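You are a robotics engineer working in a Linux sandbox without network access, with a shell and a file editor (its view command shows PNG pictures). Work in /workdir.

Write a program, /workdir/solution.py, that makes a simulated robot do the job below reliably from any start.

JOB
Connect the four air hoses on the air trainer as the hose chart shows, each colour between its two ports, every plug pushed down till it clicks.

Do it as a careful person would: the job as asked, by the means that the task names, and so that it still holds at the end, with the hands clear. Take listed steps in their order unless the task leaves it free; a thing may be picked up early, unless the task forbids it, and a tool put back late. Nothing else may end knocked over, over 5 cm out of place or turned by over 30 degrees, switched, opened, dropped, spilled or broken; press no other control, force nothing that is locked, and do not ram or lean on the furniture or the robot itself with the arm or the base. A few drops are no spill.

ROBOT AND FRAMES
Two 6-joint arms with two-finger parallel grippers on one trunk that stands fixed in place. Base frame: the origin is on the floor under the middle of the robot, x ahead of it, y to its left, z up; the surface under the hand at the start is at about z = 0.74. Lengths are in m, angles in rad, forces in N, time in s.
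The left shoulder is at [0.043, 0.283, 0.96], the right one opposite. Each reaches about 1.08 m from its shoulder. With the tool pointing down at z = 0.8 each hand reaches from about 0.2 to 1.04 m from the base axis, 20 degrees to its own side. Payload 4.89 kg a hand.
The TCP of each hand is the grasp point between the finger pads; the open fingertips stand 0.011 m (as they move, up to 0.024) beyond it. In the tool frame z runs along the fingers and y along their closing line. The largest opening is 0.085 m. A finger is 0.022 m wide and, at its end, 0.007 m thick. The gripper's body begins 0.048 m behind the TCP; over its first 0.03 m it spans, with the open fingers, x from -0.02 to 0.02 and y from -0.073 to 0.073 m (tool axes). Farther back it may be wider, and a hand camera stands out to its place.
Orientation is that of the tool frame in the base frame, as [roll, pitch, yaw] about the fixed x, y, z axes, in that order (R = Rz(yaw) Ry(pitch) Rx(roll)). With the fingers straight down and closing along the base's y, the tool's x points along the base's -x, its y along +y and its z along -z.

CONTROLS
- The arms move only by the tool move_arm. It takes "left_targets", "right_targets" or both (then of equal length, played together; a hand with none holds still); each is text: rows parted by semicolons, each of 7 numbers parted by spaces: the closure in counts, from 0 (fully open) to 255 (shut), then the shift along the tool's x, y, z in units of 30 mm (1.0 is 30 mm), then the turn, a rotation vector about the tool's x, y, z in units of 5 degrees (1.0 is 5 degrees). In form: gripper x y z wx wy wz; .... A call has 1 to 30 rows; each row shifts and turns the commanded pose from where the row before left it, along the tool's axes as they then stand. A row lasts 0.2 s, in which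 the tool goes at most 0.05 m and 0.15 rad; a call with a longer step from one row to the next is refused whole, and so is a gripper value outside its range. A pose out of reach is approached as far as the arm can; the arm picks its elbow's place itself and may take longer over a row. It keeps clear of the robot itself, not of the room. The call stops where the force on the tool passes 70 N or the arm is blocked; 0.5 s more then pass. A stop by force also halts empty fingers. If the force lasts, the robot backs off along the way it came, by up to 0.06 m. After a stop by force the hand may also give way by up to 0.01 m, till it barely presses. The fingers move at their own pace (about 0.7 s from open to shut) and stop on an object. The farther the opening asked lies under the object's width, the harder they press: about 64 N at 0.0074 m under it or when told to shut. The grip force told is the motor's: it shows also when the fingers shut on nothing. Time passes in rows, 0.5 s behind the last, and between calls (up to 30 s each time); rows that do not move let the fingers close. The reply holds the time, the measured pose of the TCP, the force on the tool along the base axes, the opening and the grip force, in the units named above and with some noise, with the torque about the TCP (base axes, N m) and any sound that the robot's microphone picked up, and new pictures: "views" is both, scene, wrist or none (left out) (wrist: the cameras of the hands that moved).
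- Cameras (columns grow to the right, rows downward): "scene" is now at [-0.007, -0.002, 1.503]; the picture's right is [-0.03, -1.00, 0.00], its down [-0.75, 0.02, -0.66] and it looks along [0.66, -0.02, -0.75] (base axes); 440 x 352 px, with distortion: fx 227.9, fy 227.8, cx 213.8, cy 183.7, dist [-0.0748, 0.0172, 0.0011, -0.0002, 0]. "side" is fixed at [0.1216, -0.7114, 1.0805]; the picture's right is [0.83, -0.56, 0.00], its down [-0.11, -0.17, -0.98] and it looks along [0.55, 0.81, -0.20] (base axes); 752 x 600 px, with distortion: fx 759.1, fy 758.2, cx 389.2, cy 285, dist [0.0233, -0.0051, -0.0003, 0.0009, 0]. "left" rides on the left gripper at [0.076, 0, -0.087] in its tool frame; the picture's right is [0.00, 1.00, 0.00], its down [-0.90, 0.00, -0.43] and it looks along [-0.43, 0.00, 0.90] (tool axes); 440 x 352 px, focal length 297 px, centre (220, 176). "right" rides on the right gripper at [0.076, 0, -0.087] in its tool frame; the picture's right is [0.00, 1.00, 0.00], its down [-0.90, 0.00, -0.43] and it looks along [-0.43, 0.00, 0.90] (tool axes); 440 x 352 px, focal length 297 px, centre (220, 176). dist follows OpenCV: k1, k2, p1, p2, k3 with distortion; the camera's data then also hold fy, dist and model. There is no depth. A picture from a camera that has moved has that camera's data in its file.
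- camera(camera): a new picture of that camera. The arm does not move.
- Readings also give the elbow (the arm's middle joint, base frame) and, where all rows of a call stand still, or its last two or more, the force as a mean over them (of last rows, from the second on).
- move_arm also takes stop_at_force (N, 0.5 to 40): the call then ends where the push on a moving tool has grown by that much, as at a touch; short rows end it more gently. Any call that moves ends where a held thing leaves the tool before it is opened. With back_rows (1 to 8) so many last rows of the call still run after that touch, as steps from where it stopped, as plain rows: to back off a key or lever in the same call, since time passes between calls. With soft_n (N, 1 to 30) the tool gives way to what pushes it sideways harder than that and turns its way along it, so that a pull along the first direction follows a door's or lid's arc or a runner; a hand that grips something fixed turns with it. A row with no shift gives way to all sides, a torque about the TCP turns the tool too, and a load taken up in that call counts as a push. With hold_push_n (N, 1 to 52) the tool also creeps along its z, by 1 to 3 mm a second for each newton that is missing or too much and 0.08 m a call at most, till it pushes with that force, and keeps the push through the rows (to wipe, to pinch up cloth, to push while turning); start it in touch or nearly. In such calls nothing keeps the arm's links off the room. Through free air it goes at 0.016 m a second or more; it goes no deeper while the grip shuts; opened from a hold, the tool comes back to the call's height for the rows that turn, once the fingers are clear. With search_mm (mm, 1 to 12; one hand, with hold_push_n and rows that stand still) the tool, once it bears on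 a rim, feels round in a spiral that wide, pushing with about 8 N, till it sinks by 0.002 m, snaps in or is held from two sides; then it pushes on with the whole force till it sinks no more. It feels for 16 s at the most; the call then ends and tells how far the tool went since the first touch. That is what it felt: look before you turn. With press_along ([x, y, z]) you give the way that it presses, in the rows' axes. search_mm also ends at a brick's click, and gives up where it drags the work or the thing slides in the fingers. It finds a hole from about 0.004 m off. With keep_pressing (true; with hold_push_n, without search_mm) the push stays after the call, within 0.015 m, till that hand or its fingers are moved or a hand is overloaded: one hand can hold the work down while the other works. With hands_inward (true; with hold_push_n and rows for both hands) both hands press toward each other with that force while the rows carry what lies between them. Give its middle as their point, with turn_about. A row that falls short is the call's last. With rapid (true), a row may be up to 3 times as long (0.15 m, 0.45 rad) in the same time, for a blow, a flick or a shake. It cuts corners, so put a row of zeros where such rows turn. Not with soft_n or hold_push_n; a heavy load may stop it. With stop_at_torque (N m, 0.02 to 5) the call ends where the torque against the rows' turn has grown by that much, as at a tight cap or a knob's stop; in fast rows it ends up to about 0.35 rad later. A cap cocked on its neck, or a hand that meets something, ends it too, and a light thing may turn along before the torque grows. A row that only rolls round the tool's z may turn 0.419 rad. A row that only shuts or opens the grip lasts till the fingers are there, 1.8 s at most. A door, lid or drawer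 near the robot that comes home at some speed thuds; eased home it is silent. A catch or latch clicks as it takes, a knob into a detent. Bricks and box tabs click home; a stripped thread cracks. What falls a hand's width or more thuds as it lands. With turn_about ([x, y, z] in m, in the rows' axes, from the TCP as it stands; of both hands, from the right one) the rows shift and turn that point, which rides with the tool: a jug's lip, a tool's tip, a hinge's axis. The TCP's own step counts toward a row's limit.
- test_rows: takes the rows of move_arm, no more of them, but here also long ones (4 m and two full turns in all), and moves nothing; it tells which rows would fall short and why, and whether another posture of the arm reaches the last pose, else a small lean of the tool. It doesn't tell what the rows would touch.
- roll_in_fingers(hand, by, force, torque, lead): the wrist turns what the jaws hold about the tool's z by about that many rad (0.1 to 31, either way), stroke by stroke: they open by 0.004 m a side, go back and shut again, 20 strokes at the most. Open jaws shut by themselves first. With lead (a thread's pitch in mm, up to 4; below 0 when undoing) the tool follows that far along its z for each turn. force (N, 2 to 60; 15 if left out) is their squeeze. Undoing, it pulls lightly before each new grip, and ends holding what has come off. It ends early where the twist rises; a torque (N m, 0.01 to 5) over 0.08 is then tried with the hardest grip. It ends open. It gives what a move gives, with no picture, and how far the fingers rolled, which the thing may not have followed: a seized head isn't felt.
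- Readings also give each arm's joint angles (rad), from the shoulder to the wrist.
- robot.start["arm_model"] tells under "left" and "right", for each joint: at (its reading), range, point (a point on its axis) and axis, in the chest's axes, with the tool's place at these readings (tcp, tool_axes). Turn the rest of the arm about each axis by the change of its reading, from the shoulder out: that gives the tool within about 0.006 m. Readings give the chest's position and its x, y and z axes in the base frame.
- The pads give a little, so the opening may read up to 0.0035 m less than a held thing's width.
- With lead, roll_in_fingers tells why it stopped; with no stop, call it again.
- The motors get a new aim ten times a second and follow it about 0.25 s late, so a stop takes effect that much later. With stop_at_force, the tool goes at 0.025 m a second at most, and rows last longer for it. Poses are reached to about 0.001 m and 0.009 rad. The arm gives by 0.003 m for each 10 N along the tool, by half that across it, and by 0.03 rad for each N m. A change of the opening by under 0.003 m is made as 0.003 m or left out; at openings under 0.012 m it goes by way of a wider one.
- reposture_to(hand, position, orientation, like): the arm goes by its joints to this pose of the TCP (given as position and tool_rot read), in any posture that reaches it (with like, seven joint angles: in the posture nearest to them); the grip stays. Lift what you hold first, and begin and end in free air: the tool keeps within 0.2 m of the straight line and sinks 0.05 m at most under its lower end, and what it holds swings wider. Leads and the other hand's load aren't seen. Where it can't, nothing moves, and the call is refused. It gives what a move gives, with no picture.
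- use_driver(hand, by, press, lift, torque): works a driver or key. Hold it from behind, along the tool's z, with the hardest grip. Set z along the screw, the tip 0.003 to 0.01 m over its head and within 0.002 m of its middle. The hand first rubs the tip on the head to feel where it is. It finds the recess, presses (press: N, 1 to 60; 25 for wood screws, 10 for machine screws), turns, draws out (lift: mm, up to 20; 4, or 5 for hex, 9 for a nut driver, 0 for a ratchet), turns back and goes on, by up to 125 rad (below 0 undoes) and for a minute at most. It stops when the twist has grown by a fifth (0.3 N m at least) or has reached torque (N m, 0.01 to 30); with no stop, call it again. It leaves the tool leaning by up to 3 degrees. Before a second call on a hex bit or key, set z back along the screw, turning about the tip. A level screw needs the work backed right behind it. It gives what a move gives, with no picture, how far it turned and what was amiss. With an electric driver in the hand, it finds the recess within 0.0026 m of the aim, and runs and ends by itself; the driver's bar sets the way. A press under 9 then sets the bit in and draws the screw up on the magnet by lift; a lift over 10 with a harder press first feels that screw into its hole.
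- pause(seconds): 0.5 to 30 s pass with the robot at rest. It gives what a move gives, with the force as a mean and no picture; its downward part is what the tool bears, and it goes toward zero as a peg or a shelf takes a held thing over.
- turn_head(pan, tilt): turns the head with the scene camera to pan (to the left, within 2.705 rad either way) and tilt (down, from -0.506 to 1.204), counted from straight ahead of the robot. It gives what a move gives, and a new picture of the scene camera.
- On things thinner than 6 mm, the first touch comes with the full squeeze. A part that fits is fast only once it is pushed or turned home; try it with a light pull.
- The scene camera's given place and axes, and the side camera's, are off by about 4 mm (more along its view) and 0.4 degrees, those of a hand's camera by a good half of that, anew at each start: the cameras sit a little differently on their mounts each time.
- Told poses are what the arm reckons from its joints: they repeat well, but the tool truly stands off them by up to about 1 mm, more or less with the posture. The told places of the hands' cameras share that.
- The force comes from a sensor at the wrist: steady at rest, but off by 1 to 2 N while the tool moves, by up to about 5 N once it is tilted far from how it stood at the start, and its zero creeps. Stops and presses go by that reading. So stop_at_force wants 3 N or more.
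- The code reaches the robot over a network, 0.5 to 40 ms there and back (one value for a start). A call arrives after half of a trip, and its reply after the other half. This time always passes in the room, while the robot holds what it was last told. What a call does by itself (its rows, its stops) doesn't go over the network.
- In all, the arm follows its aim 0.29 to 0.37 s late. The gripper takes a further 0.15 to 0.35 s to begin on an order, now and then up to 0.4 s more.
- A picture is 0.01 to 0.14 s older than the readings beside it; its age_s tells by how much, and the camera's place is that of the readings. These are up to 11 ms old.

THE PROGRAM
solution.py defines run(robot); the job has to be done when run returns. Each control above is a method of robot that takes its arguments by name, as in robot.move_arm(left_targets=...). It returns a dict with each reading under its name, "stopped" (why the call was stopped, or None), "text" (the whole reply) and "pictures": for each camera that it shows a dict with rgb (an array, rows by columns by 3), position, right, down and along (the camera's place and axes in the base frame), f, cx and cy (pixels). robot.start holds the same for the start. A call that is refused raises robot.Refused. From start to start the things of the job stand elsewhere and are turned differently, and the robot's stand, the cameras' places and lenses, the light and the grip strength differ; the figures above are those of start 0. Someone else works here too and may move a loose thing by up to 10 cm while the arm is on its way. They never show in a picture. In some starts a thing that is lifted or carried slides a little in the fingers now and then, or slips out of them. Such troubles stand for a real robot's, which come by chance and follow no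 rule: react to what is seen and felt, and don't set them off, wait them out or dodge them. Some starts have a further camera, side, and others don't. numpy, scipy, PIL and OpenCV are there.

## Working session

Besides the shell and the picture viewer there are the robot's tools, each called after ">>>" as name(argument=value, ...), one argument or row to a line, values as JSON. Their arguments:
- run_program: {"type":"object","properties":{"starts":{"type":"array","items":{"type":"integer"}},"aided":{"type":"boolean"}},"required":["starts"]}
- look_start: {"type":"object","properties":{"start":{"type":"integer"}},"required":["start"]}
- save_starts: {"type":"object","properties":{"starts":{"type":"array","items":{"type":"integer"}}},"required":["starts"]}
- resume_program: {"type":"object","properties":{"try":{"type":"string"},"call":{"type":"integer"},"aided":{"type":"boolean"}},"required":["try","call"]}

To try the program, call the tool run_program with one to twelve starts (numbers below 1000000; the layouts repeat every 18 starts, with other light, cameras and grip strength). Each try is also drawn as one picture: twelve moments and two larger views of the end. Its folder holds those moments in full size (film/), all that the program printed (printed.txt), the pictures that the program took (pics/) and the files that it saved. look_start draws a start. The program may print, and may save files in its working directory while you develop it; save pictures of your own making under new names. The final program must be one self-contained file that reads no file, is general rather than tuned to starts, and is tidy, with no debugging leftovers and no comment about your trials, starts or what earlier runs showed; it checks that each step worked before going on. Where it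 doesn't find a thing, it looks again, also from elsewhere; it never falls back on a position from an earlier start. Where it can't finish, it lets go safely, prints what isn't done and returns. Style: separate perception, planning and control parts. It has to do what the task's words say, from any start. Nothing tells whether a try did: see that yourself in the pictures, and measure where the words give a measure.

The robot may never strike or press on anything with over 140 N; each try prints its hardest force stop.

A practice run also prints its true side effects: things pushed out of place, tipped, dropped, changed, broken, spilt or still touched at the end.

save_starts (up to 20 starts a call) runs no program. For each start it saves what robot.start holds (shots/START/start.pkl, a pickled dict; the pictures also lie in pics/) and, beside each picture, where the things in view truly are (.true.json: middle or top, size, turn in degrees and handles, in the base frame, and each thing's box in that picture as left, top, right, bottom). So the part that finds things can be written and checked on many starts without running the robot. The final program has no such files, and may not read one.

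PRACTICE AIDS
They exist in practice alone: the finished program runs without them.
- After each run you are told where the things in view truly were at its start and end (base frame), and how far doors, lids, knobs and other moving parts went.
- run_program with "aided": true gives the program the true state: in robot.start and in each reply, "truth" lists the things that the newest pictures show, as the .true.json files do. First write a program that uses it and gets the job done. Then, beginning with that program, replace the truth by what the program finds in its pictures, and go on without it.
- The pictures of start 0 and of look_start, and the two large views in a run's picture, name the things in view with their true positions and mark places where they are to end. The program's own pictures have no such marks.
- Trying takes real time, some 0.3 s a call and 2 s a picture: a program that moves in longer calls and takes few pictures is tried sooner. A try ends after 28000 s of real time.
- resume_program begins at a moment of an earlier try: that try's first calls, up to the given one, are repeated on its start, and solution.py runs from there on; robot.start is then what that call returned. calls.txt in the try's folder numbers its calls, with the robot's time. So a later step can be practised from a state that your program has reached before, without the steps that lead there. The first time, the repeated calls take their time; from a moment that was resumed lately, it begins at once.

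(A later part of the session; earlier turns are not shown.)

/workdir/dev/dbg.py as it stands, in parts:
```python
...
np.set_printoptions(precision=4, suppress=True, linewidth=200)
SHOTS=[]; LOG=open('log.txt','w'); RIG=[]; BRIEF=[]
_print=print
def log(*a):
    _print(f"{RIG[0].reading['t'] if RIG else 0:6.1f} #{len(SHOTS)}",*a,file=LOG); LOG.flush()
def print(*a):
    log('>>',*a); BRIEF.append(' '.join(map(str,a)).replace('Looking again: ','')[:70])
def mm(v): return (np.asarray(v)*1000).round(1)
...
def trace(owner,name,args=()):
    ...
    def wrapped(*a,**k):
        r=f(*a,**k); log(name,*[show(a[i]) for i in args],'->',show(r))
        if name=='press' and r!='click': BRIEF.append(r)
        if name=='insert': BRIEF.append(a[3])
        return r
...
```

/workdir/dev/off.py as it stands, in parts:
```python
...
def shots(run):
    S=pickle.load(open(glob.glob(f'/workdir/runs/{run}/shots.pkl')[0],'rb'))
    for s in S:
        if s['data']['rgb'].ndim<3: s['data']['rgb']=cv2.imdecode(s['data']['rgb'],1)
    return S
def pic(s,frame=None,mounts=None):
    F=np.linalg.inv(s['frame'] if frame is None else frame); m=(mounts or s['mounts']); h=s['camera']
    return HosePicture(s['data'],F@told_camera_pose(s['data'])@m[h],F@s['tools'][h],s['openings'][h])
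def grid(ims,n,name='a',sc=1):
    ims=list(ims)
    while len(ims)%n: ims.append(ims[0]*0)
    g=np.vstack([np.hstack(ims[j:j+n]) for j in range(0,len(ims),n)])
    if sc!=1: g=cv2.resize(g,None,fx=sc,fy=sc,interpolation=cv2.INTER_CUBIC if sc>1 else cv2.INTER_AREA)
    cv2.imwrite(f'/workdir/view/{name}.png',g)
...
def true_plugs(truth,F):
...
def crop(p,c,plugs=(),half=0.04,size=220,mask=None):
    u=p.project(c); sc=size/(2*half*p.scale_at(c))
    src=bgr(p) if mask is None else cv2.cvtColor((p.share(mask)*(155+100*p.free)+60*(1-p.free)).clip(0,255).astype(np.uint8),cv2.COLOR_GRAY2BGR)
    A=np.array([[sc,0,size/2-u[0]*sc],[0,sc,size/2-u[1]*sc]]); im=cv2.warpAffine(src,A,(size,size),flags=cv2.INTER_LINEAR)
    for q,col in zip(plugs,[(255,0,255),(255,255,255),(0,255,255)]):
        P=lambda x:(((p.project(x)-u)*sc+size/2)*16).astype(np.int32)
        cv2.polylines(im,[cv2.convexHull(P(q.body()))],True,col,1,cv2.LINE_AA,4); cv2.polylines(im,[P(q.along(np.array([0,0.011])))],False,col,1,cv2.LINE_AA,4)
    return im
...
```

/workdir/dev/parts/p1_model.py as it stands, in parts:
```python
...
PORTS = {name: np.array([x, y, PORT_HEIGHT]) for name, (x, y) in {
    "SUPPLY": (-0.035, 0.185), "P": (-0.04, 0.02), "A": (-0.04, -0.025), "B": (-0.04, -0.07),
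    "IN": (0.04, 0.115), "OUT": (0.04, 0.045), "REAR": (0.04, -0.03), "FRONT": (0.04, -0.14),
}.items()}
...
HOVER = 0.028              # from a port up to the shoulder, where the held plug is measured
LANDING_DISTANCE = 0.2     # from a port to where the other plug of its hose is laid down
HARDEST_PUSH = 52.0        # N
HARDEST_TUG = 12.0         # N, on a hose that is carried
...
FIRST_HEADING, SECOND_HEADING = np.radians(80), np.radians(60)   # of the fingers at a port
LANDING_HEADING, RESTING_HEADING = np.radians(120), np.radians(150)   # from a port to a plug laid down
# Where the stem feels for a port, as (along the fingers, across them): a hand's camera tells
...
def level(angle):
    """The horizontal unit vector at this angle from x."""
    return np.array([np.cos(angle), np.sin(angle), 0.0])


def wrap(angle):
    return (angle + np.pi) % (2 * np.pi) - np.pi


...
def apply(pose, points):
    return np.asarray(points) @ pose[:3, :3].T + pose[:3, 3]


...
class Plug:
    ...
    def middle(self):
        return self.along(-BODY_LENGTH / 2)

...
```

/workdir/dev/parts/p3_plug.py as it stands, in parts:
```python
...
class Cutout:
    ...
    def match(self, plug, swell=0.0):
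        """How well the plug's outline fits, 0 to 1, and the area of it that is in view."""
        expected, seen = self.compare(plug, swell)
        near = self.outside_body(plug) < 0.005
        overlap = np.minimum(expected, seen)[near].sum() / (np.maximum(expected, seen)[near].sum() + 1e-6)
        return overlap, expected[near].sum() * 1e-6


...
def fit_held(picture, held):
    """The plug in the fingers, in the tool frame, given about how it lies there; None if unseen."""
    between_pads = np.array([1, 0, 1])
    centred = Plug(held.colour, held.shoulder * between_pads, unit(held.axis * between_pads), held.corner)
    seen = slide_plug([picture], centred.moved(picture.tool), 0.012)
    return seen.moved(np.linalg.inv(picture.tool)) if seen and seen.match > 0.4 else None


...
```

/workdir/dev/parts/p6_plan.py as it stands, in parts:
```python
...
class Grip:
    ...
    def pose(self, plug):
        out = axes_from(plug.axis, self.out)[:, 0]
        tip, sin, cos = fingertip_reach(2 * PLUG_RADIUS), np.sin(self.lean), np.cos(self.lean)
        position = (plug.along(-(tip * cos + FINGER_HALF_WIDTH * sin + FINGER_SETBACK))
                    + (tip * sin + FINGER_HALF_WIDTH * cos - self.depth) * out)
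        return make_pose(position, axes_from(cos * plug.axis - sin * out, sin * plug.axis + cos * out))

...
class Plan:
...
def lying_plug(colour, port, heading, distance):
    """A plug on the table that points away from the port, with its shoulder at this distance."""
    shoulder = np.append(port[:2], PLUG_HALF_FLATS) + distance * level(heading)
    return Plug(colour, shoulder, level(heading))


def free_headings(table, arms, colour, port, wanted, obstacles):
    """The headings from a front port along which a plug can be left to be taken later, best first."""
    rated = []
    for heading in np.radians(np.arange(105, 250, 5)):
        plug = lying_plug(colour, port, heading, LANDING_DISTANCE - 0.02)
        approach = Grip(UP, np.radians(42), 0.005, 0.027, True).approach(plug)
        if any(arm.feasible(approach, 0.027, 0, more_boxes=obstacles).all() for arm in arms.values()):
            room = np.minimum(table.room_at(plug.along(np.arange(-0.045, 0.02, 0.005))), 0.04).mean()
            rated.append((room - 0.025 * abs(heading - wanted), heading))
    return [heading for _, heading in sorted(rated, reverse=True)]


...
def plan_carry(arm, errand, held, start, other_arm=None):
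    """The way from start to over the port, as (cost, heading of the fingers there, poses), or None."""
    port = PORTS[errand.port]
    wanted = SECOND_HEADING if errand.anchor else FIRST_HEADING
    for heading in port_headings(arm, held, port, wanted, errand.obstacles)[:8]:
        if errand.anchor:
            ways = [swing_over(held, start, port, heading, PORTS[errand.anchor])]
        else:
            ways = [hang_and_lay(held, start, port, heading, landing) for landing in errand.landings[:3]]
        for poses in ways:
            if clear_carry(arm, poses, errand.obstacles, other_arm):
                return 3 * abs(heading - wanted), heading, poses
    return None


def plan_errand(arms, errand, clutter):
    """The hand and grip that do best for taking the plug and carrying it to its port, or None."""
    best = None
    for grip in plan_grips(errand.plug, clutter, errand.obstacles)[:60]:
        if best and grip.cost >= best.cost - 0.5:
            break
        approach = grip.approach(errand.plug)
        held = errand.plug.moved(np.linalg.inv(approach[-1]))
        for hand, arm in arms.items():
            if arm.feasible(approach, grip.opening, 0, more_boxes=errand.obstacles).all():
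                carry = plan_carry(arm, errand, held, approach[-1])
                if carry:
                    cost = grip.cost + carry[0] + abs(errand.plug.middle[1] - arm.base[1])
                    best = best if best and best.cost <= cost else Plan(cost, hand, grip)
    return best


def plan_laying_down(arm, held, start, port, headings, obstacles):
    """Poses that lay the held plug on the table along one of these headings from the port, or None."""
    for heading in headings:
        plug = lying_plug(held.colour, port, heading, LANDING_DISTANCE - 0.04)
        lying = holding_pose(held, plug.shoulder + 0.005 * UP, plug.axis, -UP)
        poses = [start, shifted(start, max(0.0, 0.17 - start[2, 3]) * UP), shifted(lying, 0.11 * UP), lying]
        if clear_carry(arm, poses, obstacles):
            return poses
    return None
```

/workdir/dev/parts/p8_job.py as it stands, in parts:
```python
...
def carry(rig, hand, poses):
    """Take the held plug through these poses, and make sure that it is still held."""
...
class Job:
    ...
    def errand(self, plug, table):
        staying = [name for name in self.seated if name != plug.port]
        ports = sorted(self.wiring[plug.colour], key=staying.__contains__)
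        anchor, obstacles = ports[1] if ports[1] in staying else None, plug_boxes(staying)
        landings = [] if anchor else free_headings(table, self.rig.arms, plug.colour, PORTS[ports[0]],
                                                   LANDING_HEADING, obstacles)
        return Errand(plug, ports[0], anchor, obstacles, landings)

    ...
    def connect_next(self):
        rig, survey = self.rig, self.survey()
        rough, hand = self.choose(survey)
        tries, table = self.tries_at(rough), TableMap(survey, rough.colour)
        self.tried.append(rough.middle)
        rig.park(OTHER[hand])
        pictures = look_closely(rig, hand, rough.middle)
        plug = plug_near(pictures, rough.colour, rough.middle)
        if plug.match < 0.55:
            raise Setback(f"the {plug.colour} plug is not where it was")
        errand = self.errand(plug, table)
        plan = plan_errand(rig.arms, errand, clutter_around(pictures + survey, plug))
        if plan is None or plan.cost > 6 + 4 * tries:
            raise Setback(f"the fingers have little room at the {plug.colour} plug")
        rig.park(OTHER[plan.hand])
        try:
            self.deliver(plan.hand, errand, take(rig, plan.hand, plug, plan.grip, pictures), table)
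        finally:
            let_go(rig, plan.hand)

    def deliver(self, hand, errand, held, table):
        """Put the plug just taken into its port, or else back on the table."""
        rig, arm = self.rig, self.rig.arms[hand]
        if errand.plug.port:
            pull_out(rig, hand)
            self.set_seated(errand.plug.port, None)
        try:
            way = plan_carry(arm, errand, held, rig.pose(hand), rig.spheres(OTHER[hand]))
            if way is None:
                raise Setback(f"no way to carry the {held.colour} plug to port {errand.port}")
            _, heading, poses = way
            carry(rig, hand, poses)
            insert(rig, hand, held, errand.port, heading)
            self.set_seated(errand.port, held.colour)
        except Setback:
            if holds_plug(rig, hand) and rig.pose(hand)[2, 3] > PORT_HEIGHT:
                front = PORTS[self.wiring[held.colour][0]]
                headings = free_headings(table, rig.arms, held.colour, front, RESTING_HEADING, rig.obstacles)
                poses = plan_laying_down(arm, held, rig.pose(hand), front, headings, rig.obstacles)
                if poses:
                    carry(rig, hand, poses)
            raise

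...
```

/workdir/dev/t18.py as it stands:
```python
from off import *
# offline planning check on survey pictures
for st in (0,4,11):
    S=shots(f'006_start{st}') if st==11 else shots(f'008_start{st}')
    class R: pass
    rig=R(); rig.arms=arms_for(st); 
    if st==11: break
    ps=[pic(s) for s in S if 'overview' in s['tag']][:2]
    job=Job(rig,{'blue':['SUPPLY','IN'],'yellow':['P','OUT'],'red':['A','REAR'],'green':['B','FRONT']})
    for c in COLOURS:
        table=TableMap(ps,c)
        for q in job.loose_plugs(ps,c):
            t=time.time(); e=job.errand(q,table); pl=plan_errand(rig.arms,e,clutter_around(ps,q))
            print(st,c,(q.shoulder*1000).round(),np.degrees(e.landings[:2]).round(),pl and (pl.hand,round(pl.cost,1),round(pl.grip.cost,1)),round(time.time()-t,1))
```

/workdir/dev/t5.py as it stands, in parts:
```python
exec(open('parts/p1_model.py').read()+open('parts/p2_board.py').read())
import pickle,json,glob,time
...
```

```bash
cd /workdir/runs; grep -v '      z' 010_start0/log.txt | grep -v plan_errand | cut -c1-175 | sed -n '13,42p'; grep check 010_start*/log.txt | cut -c1-120 | awk '{print $1,$(NF)}' | tr '\n' ' '; echo; grep -v '      z' 010_start11/log.txt | cut -c1-195 | sed -n '/insert IN/,/insert OUT/p'
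```

```text
 186.9 #24 press -> click
 186.9 #24 insert IN 0.349 -> None
 196.8 #26 choose -> (<yellow S[-236.7  233.4    8. ] a[-0.01  1.   -0.  ] m0.92>, left)
 217.3 #30 fit_held -> <yellow S[ 4.5  0.  34.1] a[ 0.67 -0.    0.74] m0.87>
 217.3 #30 take left <yellow S[-236.7  234.     8. ] a[-0.    1.    0.03] m0.78> <grip out[-0.05 -0.03  1.  ] lean42 d4.5 o27 c0.6> -> <yellow S[ 4.5  0.  34.1] a[ 0.67 -0.   
 249.7 #31 fit_held -> <yellow S[ 4.7  0.  34.3] a[ 0.67 -0.    0.74] m0.49>
 257.4 #31 press -> rim
 265.4 #31 press -> rim
 279.4 #31    NOTE heard: snap
 281.2 #31 press -> click
 281.2 #31 insert P 1.396 -> None
 291.9 #33 choose -> (<yellow S[-40.  20.  40.] a[-0. -0. -1.] m0.00>, left)
 313.6 #37 fit_held -> <yellow S[ 5.3 -0.  33.4] a[ 0.67 -0.    0.74] m0.90>
 313.6 #37 take left <yellow S[-40.7  20.1  40.5] a[-0.04  0.03 -1.  ] m0.85> <grip out[-0.96  0.26  0.05] lean42 d6.0 o27 c0.0> -> <yellow S[ 5.3 -0.  33.4] a[ 0.67 -0.    0.
 317.7 #37    NOTE heard: pop
 317.7 #37 pull_out left -> None
 347.4 #38 fit_held -> <yellow S[ 5.3  0.  33.4] a[ 0.67 -0.    0.74] m0.50>
 355.1 #38 press -> rim
 363.1 #38 press -> rim
 374.1 #38    NOTE heard: snap
 375.8 #38 press -> click
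 375.8 #38 insert P 1.396 -> None
 386.2 #40 choose -> (<yellow S[-230.   182.6    8.5] a[-0.91  0.42 -0.  ] m0.91>, left)
 406.4 #44 fit_held -> <yellow S[ 3.9 -0.  34.5] a[ 0.67 -0.    0.74] m0.92>
 406.4 #44 take left <yellow S[-229.7  183.2    6.7] a[-0.9   0.43 -0.  ] m0.91> <grip out[-0.01 -0.02  1.  ] lean42 d4.5 o27 c0.6> -> <yellow S[ 3.9 -0.  34.5] a[ 0.67 -0.   
 429.0 #45 fit_held -> <yellow S[ 4.1 -0.  34.7] a[ 0.67 -0.    0.74] m0.75>
 442.6 #45    NOTE heard: snap
 444.5 #45 press -> click
 444.5 #45 insert OUT 1.047 -> None
 454.3 #47 choose -> (<red S[-124.2  186.3    8. ] a[-0.12  0.99  0.01] m0.91>, left)
010_start0/log.txt: m0.90> 010_start0/log.txt: m0.73> 010_start0/log.txt: m0.93> 010_start0/log.txt: m0.89> 010_start0/log.txt: m0.88> 010_start0/log.txt: m0.93> 010_start0/log.txt: m0.91> 010_start0/log.txt: m0.93> 010_start11/log.txt: m0.88> 010_start11/log.txt: m0.74> 010_start11/log.txt: m0.93> 010_start11/log.txt: m0.90> 010_start11/log.txt: m0.87> 010_start11/log.txt: m0.91> 010_start11/log.txt: m0.90> 010_start11/log.txt: m0.89> 010_start4/log.txt: m0.87> 010_start4/log.txt: m0.87> 010_start4/log.txt: m0.89> 010_start4/log.txt: m0.85> 010_start4/log.txt: m0.88> 010_start4/log.txt: m0.86> 010_start4/log.txt: m0.89> 010_start4/log.txt: m0.90> 
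 205.4 #24 insert IN 0.349 -> None
 215.6 #26 plan_errand [<yellow S[-259.6  222.1    7.9] a[ 0.14  0.99 -0.  ] m0.91> to P land[135. 125.]] -> [left 0.2 <grip out[-0.05  0.01  1.  ] lean42 d6.0 o27 c0.0>]
 215.6 #26 plan_errand [<yellow S[-306.5  -96.9    7.4] a[-0.15 -0.99  0.  ] m0.90> to P land[135. 125.]] -> [right 1.0 <grip out[-0.05  0.01  1.  ] lean42 d4.5 o27 c0.6>]
 215.6 #26 choose -> (<yellow S[-259.6  222.1    7.9] a[ 0.14  0.99 -0.  ] m0.91>, left)
 226.4 #28 plan_errand [<yellow S[-260.7  221.9    7.5] a[0.16 0.99 0.  ] m0.93> to P land[135. 125.]] -> [left 0.2 <grip out[-0.05  0.01  1.  ] lean42 d6.0 o27 c0.0>]
 236.2 #30 fit_held -> <yellow S[ 5.  0. 34.] a[ 0.67 -0.    0.74] m0.86>
 236.2 #30 take left <yellow S[-260.7  221.9    7.5] a[0.16 0.99 0.  ] m0.93> <grip out[-0.05  0.01  1.  ] lean42 d6.0 o27 c0.0> -> <yellow S[ 5.  0. 34.] a[ 0.67 -0.    0.74] m0.86>
 268.7 #31 fit_held -> <yellow S[ 5.2  0.  34.2] a[ 0.67 -0.    0.74] m0.61>
 280.2 #31    NOTE heard: snap
 282.0 #31 press -> click
 282.0 #31 insert P 1.396 -> None
 293.0 #33 plan_errand [<yellow S[-125.3  140.8    7.5] a[-1.    0.09 -0.01] m0.88> to OUT land[]] -> None
 293.0 #33 plan_errand [<yellow S[-40.  20.  40.] a[-0. -0. -1.] m0.00> to P land[135. 130.]] -> [left 0.3 <grip out[-1.  0.  0.] lean42 d6.0 o27 c0.0>]
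 293.0 #33 choose -> (<yellow S[-40.  20.  40.] a[-0. -0. -1.] m0.00>, left)
 303.6 #35 plan_errand [<yellow S[-40.9  20.2  40.3] a[-0.06  0.01 -1.  ] m0.85> to P land[135. 130.]] -> [left 0.3 <grip out[-0.99  0.13  0.06] lean42 d6.0 o27 c0.0>]
 314.4 #37 fit_held -> <yellow S[ 6.   0.  33.7] a[0.67 0.   0.74] m0.91>
 314.4 #37 take left <yellow S[-40.9  20.2  40.3] a[-0.06  0.01 -1.  ] m0.85> <grip out[-0.99  0.13  0.06] lean42 d6.0 o27 c0.0> -> <yellow S[ 6.   0.  33.7] a[0.67 0.   0.74] m0.91>
 316.6 #37    STOP left stopped in row 10 (left hand): the held thing left the tool; the commanded pose is now the measured one [ 0.5 -0.8 -0.2]
 320.2 #37 >> Looking again: the plug did not come out of its port.
 326.0 #39 plan_errand [<yellow S[-125.6  141.1    7.6] a[-0.99  0.1  -0.01] m0.89> to OUT land[]] -> None
 326.0 #39 plan_errand [<yellow S[-40.  20.  40.] a[-0. -0. -1.] m0.00> to P land[135. 130.]] -> [left 0.3 <grip out[-1.  0.  0.] lean42 d6.0 o27 c0.0>]
 326.0 #39 choose -> (<yellow S[-40.  20.  40.] a[-0. -0. -1.] m0.00>, left)
 336.7 #41 plan_errand [<yellow S[-40.8  20.3  41.4] a[-0.09 -0.   -1.  ] m0.85> to P land[135. 130.]] -> [left 0.3 <grip out[-1.   -0.    0.09] lean42 d6.0 o27 c0.0>]
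 347.6 #43 fit_held -> <yellow S[ 5.4 -0.  32.4] a[0.67 0.   0.74] m0.91>
 347.6 #43 take left <yellow S[-40.8  20.3  41.4] a[-0.09 -0.   -1.  ] m0.85> <grip out[-1.   -0.    0.09] lean42 d6.0 o27 c0.0> -> <yellow S[ 5.4 -0.  32.4] a[0.67 0.   0.74] m0.91>
 351.6 #43    NOTE heard: pop
 351.6 #43 pull_out left -> None
 381.1 #44 fit_held -> <yellow S[ 5.4 -0.  32.4] a[ 0.67 -0.    0.74] m0.54>
 391.3 #44    NOTE heard: snap
 392.9 #44 press -> click
 392.9 #44 insert P 1.396 -> None
 404.1 #46 plan_errand [<yellow S[-220.4  196.9    7.8] a[-0.86  0.51  0.  ] m0.92> to OUT land[]] -> [left 0.2 <grip out[-0.01 -0.02  1.  ] lean42 d6.0 o27 c0.0>]
 404.1 #46 plan_errand [<yellow S[-40.  20.  40.] a[-0. -0. -1.] m0.00> to P land[135. 130.]] -> [left 0.5 <grip out[-0.98 -0.21  0.  ] lean42 d6.0 o27 c0.1>]
 404.1 #46 choose -> (<yellow S[-220.4  196.9    7.8] a[-0.86  0.51  0.  ] m0.92>, left)
 415.2 #48 plan_errand [<yellow S[-220.1  197.7    5.7] a[-0.85  0.53 -0.  ] m0.91> to OUT land[]] -> [left 0.8 <grip out[-0.01 -0.02  1.  ] lean42 d4.5 o27 c0.6>]
 425.1 #50 fit_held -> <yellow S[ 4.1 -0.  34.3] a[ 0.67 -0.    0.74] m0.86>
 425.1 #50 take left <yellow S[-220.1  197.7    5.7] a[-0.85  0.53 -0.  ] m0.91> <grip out[-0.01 -0.02  1.  ] lean42 d4.5 o27 c0.6> -> <yellow S[ 4.1 -0.  34.3] a[ 0.67 -0.    0.74] m0.86>
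 447.9 #51 fit_held -> <yellow S[ 4.5 -0.  34.7] a[ 0.67 -0.    0.74] m0.77>
 455.2 #51 press -> rim
 465.5 #51    NOTE heard: snap
 467.1 #51 press -> click
 467.1 #51 insert OUT 1.047 -> None
```

View /workdir/runs/010_start0/film.png

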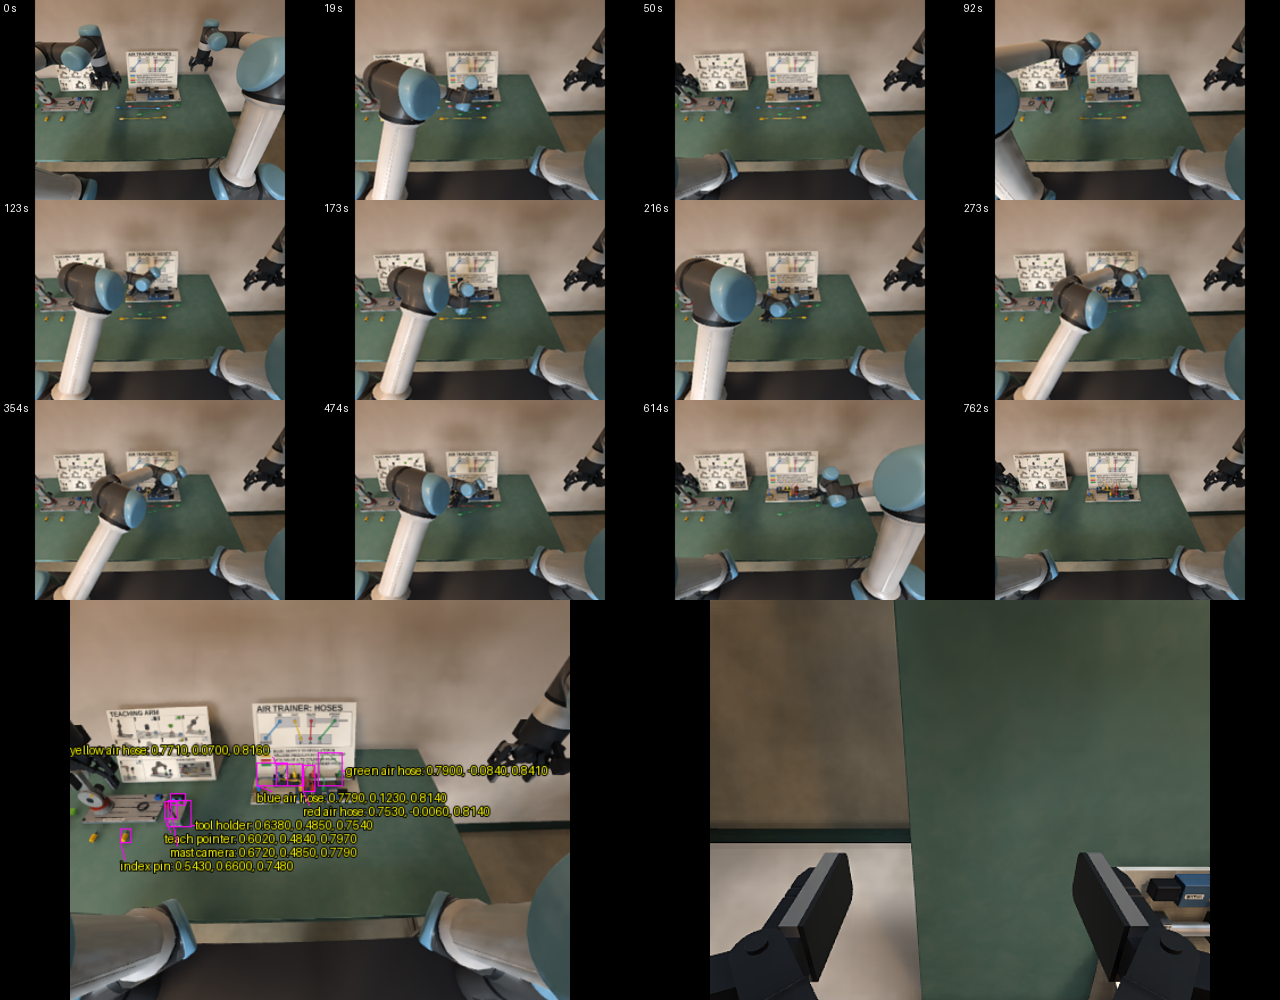

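```bash
cd /workdir/dev; cat > t19.py <<'E'
from off import *
import re
# landings: first overview picture after each first-plug insertion
ims=[]
for run in sys.argv[1:]:
  S=shots(run); L=open(glob.glob(f'/workdir/runs/{run}/log.txt')[0]).read().split('\n'); land=None; src=None
  for k,l in enumerate(L):
    m=re.search(r'plan_errand \[<(\w+) S\[(.*?)\].* land\[(\d+)',l)
    if m: land=m[3]; src=m[2]
    m=re.match(r'\s*[\d.]+ #(\d+) insert (SUPPLY|P|A|B) (\S+)',l)
    if m:
        i=int(m[1]); name=m[2]; c=dict(SUPPLY='blue',P='yellow',A='red',B='green')[name]
        if i>=len(S) or not S[i]['truth']: continue
        T=[q for j in (i,i+1) for q in true_plugs(S[j]['truth'],S[j]['frame']) if q.colour==c and q.port is None]
        txt=''
        if T:
            q=T[0]; d=q.shoulder-PORTS[name]; txt=f'dist {np.hypot(*d[:2])*1000:.0f} dir {np.degrees(np.arctan2(d[1],d[0]))%360:.0f} axis {np.degrees(np.arctan2(q.axis[1],q.axis[0]))%360:.0f} z {q.shoulder[2]*1000:.0f}'
        print(run,S[i-1]['camera'],name,'from',src,'head',round(np.degrees(float(m[3]))),'land',land,txt)
        j=i if S[i]['camera']=='left' else i+1
        p=pic(S[j]); ims.append(crop(p,PORTS[name]+[-0.06,0.08,-0.03],[],0.17,260))
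grid(ims,5)
E
python3 t19.py 010_start0 010_start4 010_start11
```

```text
010_start0 left SUPPLY from -130.3  275.5    6.8 head 80 land 120 dist 154 dir 108 axis 158 z 8
010_start0 left P from -236.7  234.     8.  head 80 land 135 dist 144 dir 126 axis 171 z 15
010_start0 left P from -40.7  20.1  40.5 head 80 land 135 dist 251 dir 140 axis 155 z 8
010_start0 left A from -124.   187.2    7.4 head 80 land 175 dist 8 dir 225 axis 212 z 44
010_start0 right B from -116.7 -204.1    7.8 head 80 land 150 dist 208 dir 144 axis 190 z 8
010_start4 right SUPPLY from -161.4 -163.9    6.4 head 80 land 120 dist 257 dir 121 axis 135 z 7
010_start4 right P from -160.6 -280.3    6.9 head 80 land 135 dist 232 dir 131 axis 164 z 7
010_start4 right A from -112.6  -68.     7.  head 70 land 150 dist 192 dir 142 axis 189 z 7
010_start4 right B from -217.4 -143.6    6.9 head 80 land 150 dist 215 dir 144 axis 186 z 7
010_start11 left SUPPLY from -117.5 -226.2    7.1 head 80 land 120 dist 246 dir 117 axis 136 z 8
010_start11 left P from -260.7  221.9    7.5 head 80 land 135 dist 150 dir 125 axis 171 z 9
010_start11 left P from -40.8  20.3  41.4 head 80 land 135 dist 254 dir 136 axis 151 z 8
010_start11 right A from -146.3  190.6    7.6 head 80 land 190 dist 9 dir 210 axis 208 z 49
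010_start11 right B from -201.9 -174.7    7.8 head 80 land 150 dist 212 dir 143 axis 187 z 8
```

View /workdir/view/a.png

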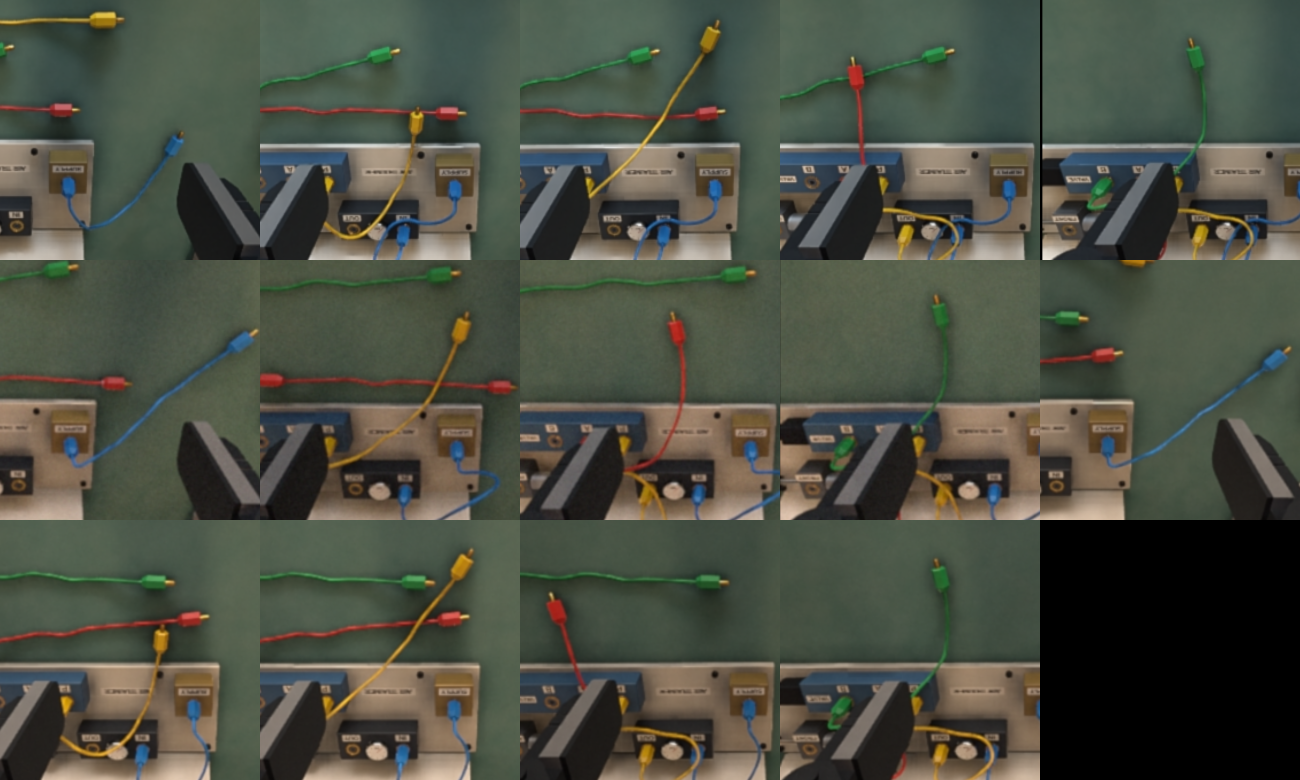

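```bash
cd /workdir/dev; python3 - <<'E'
p='parts/p1_model.py'; s=open(p).read()
s=s.replace('LANDING_DISTANCE = 0.2 ','LANDING_DISTANCE = 0.24').replace('np.radians(120), np.radians(150)','np.radians(130), np.radians(150)')
open(p,'w').write(s)
p='parts/p3_plug.py'; s=open(p).read()
s=s.replace('seen.match > 0.4 else','seen.match > 0.3 else')
open(p,'w').write(s)
p='parts/p6_plan.py'; s=open(p).read()
s=s.replace('''        plug = lying_plug(colour, port, heading, LANDING_DISTANCE - 0.02)
        approach''','''        plug = lying_plug(colour, port, heading, distance)
        approach''')
s=s.replace('def free_headings(table, arms, colour, port, wanted, obstacles):','def free_headings(table, arms, colour, port, wanted, distance, obstacles):')
s=s.replace('np.arange(-0.045, 0.02, 0.005)','np.arange(-0.06, 0.02, 0.005)')
s=s.replace('lying_plug(held.colour, port, heading, LANDING_DISTANCE - 0.04)','lying_plug(held.colour, port, heading, RESTING_DISTANCE)')
s=s.replace('''                return 3 * abs(heading - wanted), heading, poses''','''                twist = wrap(heading - np.arctan2(-start[1, 0], -start[0, 0]))
                return 3 * abs(heading - wanted) + 0.5 * abs(twist), heading, poses''')
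s=s.replace('''    """The hand and grip that do best for taking the plug and carrying it to its port, or None."""''','''    """The hand and grip that do best for taking the plug and carrying it to its port, or None.

    A grip that is no good at the port will do, at a cost, to lay the plug down in a better place.
    """''')
s=s.replace('''        if best and grip.cost >= best.cost - 0.5:''','''        if best and grip.cost >= best.cost - 1.0:''')
s=s.replace('''                if carry:
                    cost = grip.cost + carry[0] + abs(errand.plug.middle[1] - arm.base[1])
                    best = best if best and best.cost <= cost else Plan(cost, hand, grip)''','''                cost = grip.cost + (carry[0] if carry else 8) + abs(errand.plug.middle[1] - arm.base[1])
                if best is None or cost < best.cost:
                    best = Plan(cost, hand, grip)''')
open(p,'w').write(s)
p='parts/p1_model.py'; s=open(p).read()
s=s.replace('HARDEST_PUSH =','RESTING_DISTANCE = 0.19    # and to where a held plug is laid down to be taken anew\nHARDEST_PUSH =')
open(p,'w').write(s)
p='parts/p8_job.py'; s=open(p).read()
s=s.replace('LANDING_HEADING, obstacles)','LANDING_HEADING, LANDING_DISTANCE, obstacles)')
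s=s.replace('front, RESTING_HEADING, rig.obstacles)','front, RESTING_HEADING, RESTING_DISTANCE,\n                                         rig.obstacles)')
s=s.replace('plan.cost > 6 + 4 * tries','plan.grip.cost > 5 + 4 * tries')
open(p,'w').write(s)
p='dbg.py'; s=open(p).read()
s=s.replace("        if name=='insert': BRIEF.append(a[3])","""        if name=='fit_held': LAST[:]=[r]
        if name=='insert':
            BRIEF.append(a[3]); d=apply(a[0].pose(a[1]),LAST[0].shoulder)-PORTS[a[3]]
            log('OFFSET',a[1],a[3],round(np.degrees(a[4])),*mm([d@level(a[4]),d@level(a[4]+np.pi/2),d[2]]))""")
s=s.replace('SHOTS=[];','LAST=[]; SHOTS=[];')
open(p,'w').write(s)
E
sh b.sh; python3 t18.py | cut -c1-110 | head -8;  grep '      z\|press\|insert' ../runs/010_start11/log.txt | sed -n '/insert B/,$p' | cut -c1-80
```

```text
0 blue [-131.  274.    8.] [130. 135.] ('left', np.float64(1.6), np.float64(0.0)) 0.9
0 blue [-150.  -46.    9.] [130. 135.] ('right', np.float64(9.3), np.float64(8.9)) 1.2
0 yellow [-232.  -89.    8.] [135. 130.] ('right', np.float64(0.4), np.float64(0.0)) 0.5
0 yellow [-237.  234.    8.] [135. 130.] ('left', np.float64(1.6), np.float64(0.0)) 1.0
0 red [-128. -135.    8.] [130. 125.] ('right', np.float64(9.2), np.float64(8.8)) 0.6
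0 red [-123.  187.    8.] [130. 125.] ('left', np.float64(3.1), np.float64(1.3)) 1.5
0 green [-118. -205.    9.] [135. 130.] ('right', np.float64(0.4), np.float64(0.0)) 0.5
0 green [-202.  105.    8.] [135. 130.] ('right', np.float64(1.8), np.float64(0.0)) 1.2
 690.4 #72 insert B 1.396 -> None
 747.0 #79       z [  22.1 -150.5   82.8] F [-0.7 -0.8  0.2]
 748.6 #79       z [  22.2 -150.6   79.9] F [-2.1 -0.2  6.4]
 750.0 #79       z [  21.9 -150.9   79.8] F [-2.6  0.6 14. ]
 751.4 #79       z [  21.8 -150.9   79.7] F [-5.6  0.6 21.5]
 753.0 #79       z [  22.2 -150.7   80. ] F [ 0.1 -0.4  2.1]
 753.0 #79 press -> rim
 756.2 #79       z [  23.9 -149.8   82.8] F [-0.5  0.   0.4]
 757.8 #79       z [  23.6 -150.1   80. ] F [-1.9 -0.1  6.5]
 759.2 #79       z [  23.4 -150.2   79.9] F [-2.7  0.8 13.8]
 760.6 #79       z [  23.1 -150.2   79.8] F [-2.9  1.1 21.3]
 762.2 #79       z [  23.6 -150.1   80.1] F [ 0.7 -0.5  1.6]
 762.2 #79 press -> rim
 765.4 #79       z [  20.8 -151.1   83.3] F [-1.6 -0.6 -0.2]
 767.0 #79       z [  20.4 -151.7   80. ] F [-1.7  0.2  6.7]
 768.4 #79       z [  20.2 -151.9   79.9] F [-2.3  1.3 14.3]
 769.8 #79       z [  19.9 -151.8   79.8] F [-2.2  0.  21.7]
 771.4 #79       z [  19.5 -151.7   80. ] F [ 1.  -0.9  3.4]
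 771.4 #79 press -> rim
 774.7 #79       z [  25.8 -148.7   83.8] F [-0.7 -0.5  0.5]
 776.3 #79       z [  25.6 -148.6   78.6] F [-2.6  1.2  2.6]
 777.7 #79       z [  25.8 -148.8   77.3] F [-1.9  0.4  8.1]
 779.1 #79       z [  25.6 -148.7   74.6] F [-2.   0.7 12.4]
 780.5 #79       z [  25.4 -148.9   74. ] F [-3.   2.1 19.8]
 781.9 #79       z [  25.3 -148.8   72.9] F [-5.4  1.5 25.9]
 783.3 #79       z [  25.5 -148.9   68.6] F [-2.2 -0.8 25.9]
 784.9 #79       z [  26.1 -148.7   69.1] F [ 0.8 -0.3  3.5]
 784.9 #79 press -> click
 784.9 #79 insert FRONT 0.524 -> None
```

>>> run_program(
  starts=[1,2,3,7,9,16],
  aided=true,
)

```text
start 1: the program ran to its end; ended at 729 s after 282 calls; force stops 0; side effects: none; picture: runs/011_start1/film.png
truly, at the start (base frame, m): blue air hose middle [0.607, 0.054, 0.743]; blue hose plug middle [0.581, 0.205, 0.747], turned -15.0 degrees; blue hose plug middle [0.634, -0.097, 0.747], turned -147.0 degrees; yellow air hose middle [0.487, 0.026, 0.743]; yellow hose plug middle [0.434, 0.17, 0.747], turned 95.0 degrees; yellow hose plug middle [0.539, -0.118, 0.747], turned 123.0 degrees; red air hose middle [0.643, 0.123, 0.743]; red hose plug middle [0.647, 0.277, 0.747], turned 94.0 degrees; red hose plug middle [0.639, -0.03, 0.747], turned 75.0 degrees; green air hose middle [0.554, 0.153, 0.743]; green hose plug middle [0.572, 0.305, 0.747], turned -41.0 degrees; green hose plug middle [0.535, 0.001, 0.747], turned -145.0 degrees; teach pointer middle [0.602, 0.584, 0.797], turned -90.0 degrees; mast camera middle [0.672, 0.585, 0.779], turned 0.0 degrees; tool holder middle [0.638, 0.585, 0.754], turned -90.0 degrees
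truly, at the end (base frame, m): blue air hose middle [0.758, 0.28, 0.851]; blue hose plug middle [0.798, 0.214, 0.789], turned 59.0 degrees; blue hose plug middle [0.723, 0.285, 0.789], turned -97.0 degrees; yellow air hose middle [0.792, 0.151, 0.819]; yellow hose plug middle [0.798, 0.145, 0.789], turned 59.0 degrees; yellow hose plug middle [0.718, 0.12, 0.789], turned -99.0 degrees; red air hose middle [0.795, 0.074, 0.816]; red hose plug middle [0.798, 0.07, 0.789], turned -27.0 degrees; red hose plug middle [0.718, 0.075, 0.789], turned -96.0 degrees; green air hose middle [0.758, 0.03, 0.844]; green hose plug middle [0.798, -0.04, 0.789], turned 29.0 degrees; green hose plug middle [0.718, 0.03, 0.789], turned -96.0 degrees; teach pointer middle [0.602, 0.584, 0.797], turned -90.0 degrees; mast camera middle [0.672, 0.585, 0.779], turned 0.0 degrees; tool holder middle [0.638, 0.585, 0.754], turned -90.0 degrees
SUPPLY | IN | P | the fingers have little room at the yellow plug. | the plug slipped out of the fingers. | OUT | A | REAR | B | FRONT | All four hoses are connected. real 942

start 2: the program ran to its end; ended at 1097 s after 446 calls; force stops 0; side effects: none; picture: runs/011_start2/film.png
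truly, at the start (base frame, m): blue air hose middle [0.574, -0.08, 0.743]; blue hose plug middle [0.592, 0.072, 0.747], turned -22.0 degrees; blue hose plug middle [0.556, -0.233, 0.747], turned -171.0 degrees; yellow air hose middle [0.526, -0.119, 0.743]; yellow hose plug middle [0.56, 0.031, 0.747], turned 66.0 degrees; yellow hose plug middle [0.503, -0.271, 0.747], turned 91.0 degrees; red air hose middle [0.637, -0.021, 0.743]; red hose plug middle [0.633, 0.132, 0.747], turned 101.0 degrees; red hose plug middle [0.641, -0.175, 0.747], turned 75.0 degrees; green air hose middle [0.529, 0.017, 0.743]; green hose plug middle [0.567, 0.166, 0.747], turned 59.0 degrees; green hose plug middle [0.491, -0.132, 0.747], turned 87.0 degrees; teach pointer middle [0.602, 0.484, 0.797], turned -90.0 degrees; mast camera middle [0.672, 0.485, 0.779], turned 0.0 degrees; tool holder middle [0.638, 0.485, 0.754], turned -90.0 degrees
truly, at the end (base frame, m): blue air hose middle [0.794, 0.175, 0.833]; blue hose plug middle [0.798, 0.115, 0.789], turned -2.0 degrees; blue hose plug middle [0.723, 0.184, 0.789], turned -97.0 degrees; yellow air hose middle [0.743, 0.068, 0.815]; yellow hose plug middle [0.798, 0.045, 0.789], turned 92.0 degrees; yellow hose plug middle [0.718, 0.02, 0.789], turned -36.0 degrees; red air hose middle [0.748, 0.009, 0.827]; red hose plug middle [0.798, -0.031, 0.789], turned 70.0 degrees; red hose plug middle [0.718, -0.025, 0.789], turned -44.0 degrees; green air hose middle [0.795, -0.094, 0.834]; green hose plug middle [0.798, -0.14, 0.789], turned 57.0 degrees; green hose plug middle [0.718, -0.07, 0.789], turned -97.0 degrees; teach pointer middle [0.602, 0.484, 0.797], turned -90.0 degrees; mast camera middle [0.672, 0.485, 0.779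], turned 0.0 degrees; tool holder middle [0.638, 0.485, 0.754], turned -90.0 degrees; index pin middle [0.543, 0.66, 0.748], turned -90.0 degrees
SUPPLY | IN | P | no way to carry the yellow plug to port OUT. | no way to carry the yellow plug to port OUT. | no way to carry the yellow plug to port OUT. | P | OUT | A | no way to carry the red plug to port REAR. | no way to carry the red plug to port REAR. | no way to carry the red plug to port REAR. | no way to carry the red plug to port REAR. | no way to carry the red plug to port REAR. | A | the fingers have little room at the red plug. | REAR | B | FRONT | All four hoses are connected. real 1359

start 3: the program ran to its end; ended at 944 s after 381 calls; force stops 0; side effects: none; picture: runs/011_start3/film.png
truly, at the start (base frame, m): blue air hose middle [0.621, -0.059, 0.743]; blue hose plug middle [0.624, 0.095, 0.747], turned -26.0 degrees; blue hose plug middle [0.618, -0.212, 0.747], turned -159.0 degrees; yellow air hose middle [0.495, 0.007, 0.743]; yellow hose plug middle [0.515, 0.159, 0.747], turned 67.0 degrees; yellow hose plug middle [0.474, -0.145, 0.747], turned 95.0 degrees; red air hose middle [0.635, 0.001, 0.743]; red hose plug middle [0.637, 0.154, 0.747], turned 95.0 degrees; red hose plug middle [0.633, -0.153, 0.747], turned 76.0 degrees; green air hose middle [0.532, -0.069, 0.743]; green hose plug middle [0.535, 0.084, 0.747], turned -35.0 degrees; green hose plug middle [0.528, -0.223, 0.747], turned -139.0 degrees; teach pointer middle [0.602, 0.484, 0.797], turned -90.0 degrees; mast camera middle [0.672, 0.485, 0.779], turned 0.0 degrees; tool holder middle [0.638, 0.485, 0.754], turned -90.0 degrees; hose chart middle [0.937, 0.0, 0.873], turned -90.0 degrees
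truly, at the end (base frame, m): blue air hose middle [0.782, 0.183, 0.844]; blue hose plug middle [0.798, 0.115, 0.789], turned 28.0 degrees; blue hose plug middle [0.723, 0.185, 0.789], turned -98.0 degrees; yellow air hose middle [0.753, 0.034, 0.822]; yellow hose plug middle [0.798, 0.045, 0.789], turned 31.0 degrees; yellow hose plug middle [0.718, 0.02, 0.789], turned -8.0 degrees; red air hose middle [0.795, -0.021, 0.823]; red hose plug middle [0.798, -0.031, 0.789], turned 14.0 degrees; red hose plug middle [0.718, -0.025, 0.789], turned -87.0 degrees; green air hose middle [0.76, -0.069, 0.84]; green hose plug middle [0.798, -0.14, 0.789], turned 58.0 degrees; green hose plug middle [0.718, -0.07, 0.789], turned -99.0 degrees; teach pointer middle [0.602, 0.484, 0.797], turned -90.0 degrees; mast camera middle [0.672, 0.485, 0.779], turned 0.0 degrees; tool holder middle [0.638, 0.485, 0.754], turned -90.0 degrees; index pin middle [0.543, 0.66, 0.748], turned -90.0 degrees
rim | SUPPLY | rim | rim | rim | rim | rim | IN | P | no way to carry the yellow plug to port OUT. | no way to carry the yellow plug to port OUT. | no way to carry the yellow plug to port OUT. | rim | P | rim | OUT | rim | A | REAR | B | FRONT | All four hoses are connected. real 1259

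start 7: the program ran to its end; ended at 668 s after 261 calls; force stops 0; side effects: none; picture: runs/011_start7/film.png
truly, at the start (base frame, m): blue air hose middle [0.523, -0.033, 0.747]; blue hose plug middle [0.388, -0.027, 0.747], turned -19.0 degrees; blue hose plug middle [0.6, -0.139, 0.747], turned -66.0 degrees; yellow air hose middle [0.495, 0.071, 0.743]; yellow hose plug middle [0.491, 0.224, 0.747], turned 77.0 degrees; yellow hose plug middle [0.499, -0.083, 0.747], turned 103.0 degrees; red air hose middle [0.636, 0.08, 0.744]; red hose plug middle [0.613, 0.231, 0.748], turned -78.0 degrees; red hose plug middle [0.649, -0.073, 0.747], turned 67.0 degrees; green air hose middle [0.595, 0.109, 0.743]; green hose plug middle [0.647, 0.253, 0.747], turned 59.0 degrees; green hose plug middle [0.539, -0.035, 0.747], turned 88.0 degrees; teach pointer middle [0.602, 0.484, 0.797], turned -90.0 degrees; hose chart middle [0.937, 0.0, 0.873], turned -90.0 degrees; mast camera middle [0.672, 0.485, 0.779], turned 0.0 degrees
truly, at the end (base frame, m): blue air hose middle [0.756, 0.179, 0.851]; blue hose plug middle [0.798, 0.115, 0.789], turned 58.0 degrees; blue hose plug middle [0.723, 0.185, 0.789], turned -96.0 degrees; yellow air hose middle [0.795, 0.03, 0.813]; yellow hose plug middle [0.798, 0.045, 0.789], turned -2.0 degrees; yellow hose plug middle [0.718, 0.02, 0.789], turned -98.0 degrees; red air hose middle [0.794, -0.016, 0.815]; red hose plug middle [0.798, -0.03, 0.789], turned 23.0 degrees; red hose plug middle [0.718, -0.025, 0.789], turned -107.0 degrees; green air hose middle [0.793, -0.096, 0.837]; green hose plug middle [0.798, -0.141, 0.789], turned -1.0 degrees; green hose plug middle [0.718, -0.07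, 0.789], turned -97.0 degrees; teach pointer middle [0.602, 0.484, 0.797], turned -90.0 degrees; mast camera middle [0.672, 0.485, 0.779], turned 0.0 degrees; tool holder middle [0.638, 0.485, 0.754], turned -90.0 degrees; index pin middle [0.543, 0.66, 0.748], turned -90.0 degrees
SUPPLY | IN | P | OUT | A | REAR | B | FRONT | All four hoses are connected. real 917

start 9: the program ran to its end; ended at 934 s after 389 calls; force stops 0; side effects: none; picture: runs/011_start9/film.png
truly, at the start (base frame, m): blue air hose middle [0.526, 0.018, 0.745]; blue hose plug middle [0.546, 0.166, 0.747], turned 89.0 degrees; blue hose plug middle [0.45, -0.109, 0.747], turned -165.0 degrees; yellow air hose middle [0.573, -0.198, 0.745]; yellow hose plug middle [0.586, -0.045, 0.748], turned -93.0 degrees; yellow hose plug middle [0.563, -0.351, 0.747], turned 120.0 degrees; red air hose middle [0.578, -0.062, 0.743]; red hose plug middle [0.566, 0.091, 0.747], turned -56.0 degrees; red hose plug middle [0.587, -0.215, 0.747], turned -166.0 degrees; green air hose middle [0.55, -0.123, 0.749]; green hose plug middle [0.52, 0.026, 0.748], turned 92.0 degrees; green hose plug middle [0.599, -0.267, 0.749], turned -70.0 degrees; mast camera middle [0.622, 0.435, 0.779], turned 0.0 degrees; teach pointer middle [0.552, 0.434, 0.797], turned -90.0 degrees; tool holder middle [0.588, 0.435, 0.754], turned -90.0 degrees; arm leaflet middle [0.877, 0.55, 0.873], turned -90.0 degrees
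truly, at the end (base frame, m): blue air hose middle [0.745, 0.094, 0.814]; blue hose plug middle [0.748, 0.065, 0.789], turned -41.0 degrees; blue hose plug middle [0.673, 0.134, 0.789], turned -98.0 degrees; yellow air hose middle [0.693, 0.01, 0.818]; yellow hose plug middle [0.748, -0.005, 0.789], turned 57.0 degrees; yellow hose plug middle [0.668, -0.03, 0.789], turned -9.0 degrees; red air hose middle [0.742, -0.061, 0.819]; red hose plug middle [0.748, -0.081, 0.789], turned 57.0 degrees; red hose plug middle [0.668, -0.075, 0.789], turned -97.0 degrees; green air hose middle [0.74, -0.164, 0.816]; green hose plug middle [0.668, -0.121, 0.789], turned -45.0 degrees; green hose plug middle [0.748, -0.19, 0.789], turned -89.0 degrees; teach pointer middle [0.552, 0.434, 0.797], turned -90.0 degrees; mast camera middle [0.622, 0.435, 0.779], turned 0.0 degrees; index pin middle [0.493, 0.61, 0.748], turned -90.0 degrees; tool holder middle [0.588, 0.435, 0.754], turned -90.0 degrees
SUPPLY | rim | IN | P | no way to carry the yellow plug to port OUT. | no way to carry the yellow plug to port OUT. | no way to carry the yellow plug to port OUT. | no way to carry the yellow plug to port OUT. | P | rim | OUT | A | REAR | the fingers met something beside the green plug. | B | rim | rim | rim | FRONT | All four hoses are connected. real 1238

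start 16: the program ran to its end; ended at 1306 s after 555 calls; force stops 1, the hardest at 70 N; side effects: none; picture: runs/011_start16/film.png
truly, at the start (base frame, m): blue air hose middle [0.582, 0.019, 0.743]; blue hose plug middle [0.586, 0.171, 0.747], turned -35.0 degrees; blue hose plug middle [0.594, -0.133, 0.747], turned 162.0 degrees; yellow air hose middle [0.49, -0.063, 0.743]; yellow hose plug middle [0.475, 0.09, 0.747], turned 81.0 degrees; yellow hose plug middle [0.504, -0.216, 0.747], turned 108.0 degrees; red air hose middle [0.658, -0.052, 0.747]; red hose plug middle [0.708, 0.091, 0.758], turned 66.0 degrees; red hose plug middle [0.635, -0.203, 0.747], turned 97.0 degrees; green air hose middle [0.594, 0.028, 0.745]; green hose plug middle [0.644, 0.173, 0.747], turned 48.0 degrees; green hose plug middle [0.544, -0.118, 0.747], turned -138.0 degrees; teach pointer middle [0.602, 0.434, 0.797], turned -90.0 degrees; mast camera middle [0.672, 0.435, 0.779], turned 0.0 degrees; tool holder middle [0.638, 0.435, 0.754], turned -90.0 degrees
truly, at the end (base frame, m): blue air hose middle [0.762, 0.129, 0.853]; blue hose plug middle [0.798, 0.065, 0.789], turned -2.0 degrees; blue hose plug middle [0.723, 0.135, 0.789], turned -69.0 degrees; yellow air hose middle [0.796, -0.019, 0.819]; yellow hose plug middle [0.798, -0.005, 0.789], turned -11.0 degrees; yellow hose plug middle [0.718, -0.03, 0.789], turned -99.0 degrees; red air hose middle [0.79, -0.095, 0.805]; red hose plug middle [0.798, -0.08, 0.789], turned -117.0 degrees; red hose plug middle [0.718, -0.075, 0.789], turned 170.0 degrees; green air hose middle [0.792, -0.142, 0.836]; green hose plug middle [0.798, -0.191, 0.789], turned -2.0 degrees; green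 hose plug middle [0.718, -0.12, 0.789], turned -96.0 degrees; teach pointer middle [0.602, 0.434, 0.797], turned -90.0 degrees; index pin middle [0.543, 0.61, 0.748], turned -90.0 degrees; mast camera middle [0.672, 0.435, 0.779], turned 0.0 degrees; tool holder middle [0.638, 0.435, 0.754], turned -90.0 degrees
rim | rim | rim | SUPPLY | IN | P | rim | OUT | rim | rim | rim | rim | rim | rim | rim | stuck | rim | the red plug did not click into port A. | rim | rim | rim | rim | rim | rim | rim | rim | rim | the red plug did not click into port A. | no way to carry the red plug to port A. | rim | rim | rim | rim | rim | rim | rim | A | A | the fingers have little room at the red plug. | the fingers did not close cleanly on the red plug. | REAR | B | FRONT | All four hoses are connected. real 1790
```

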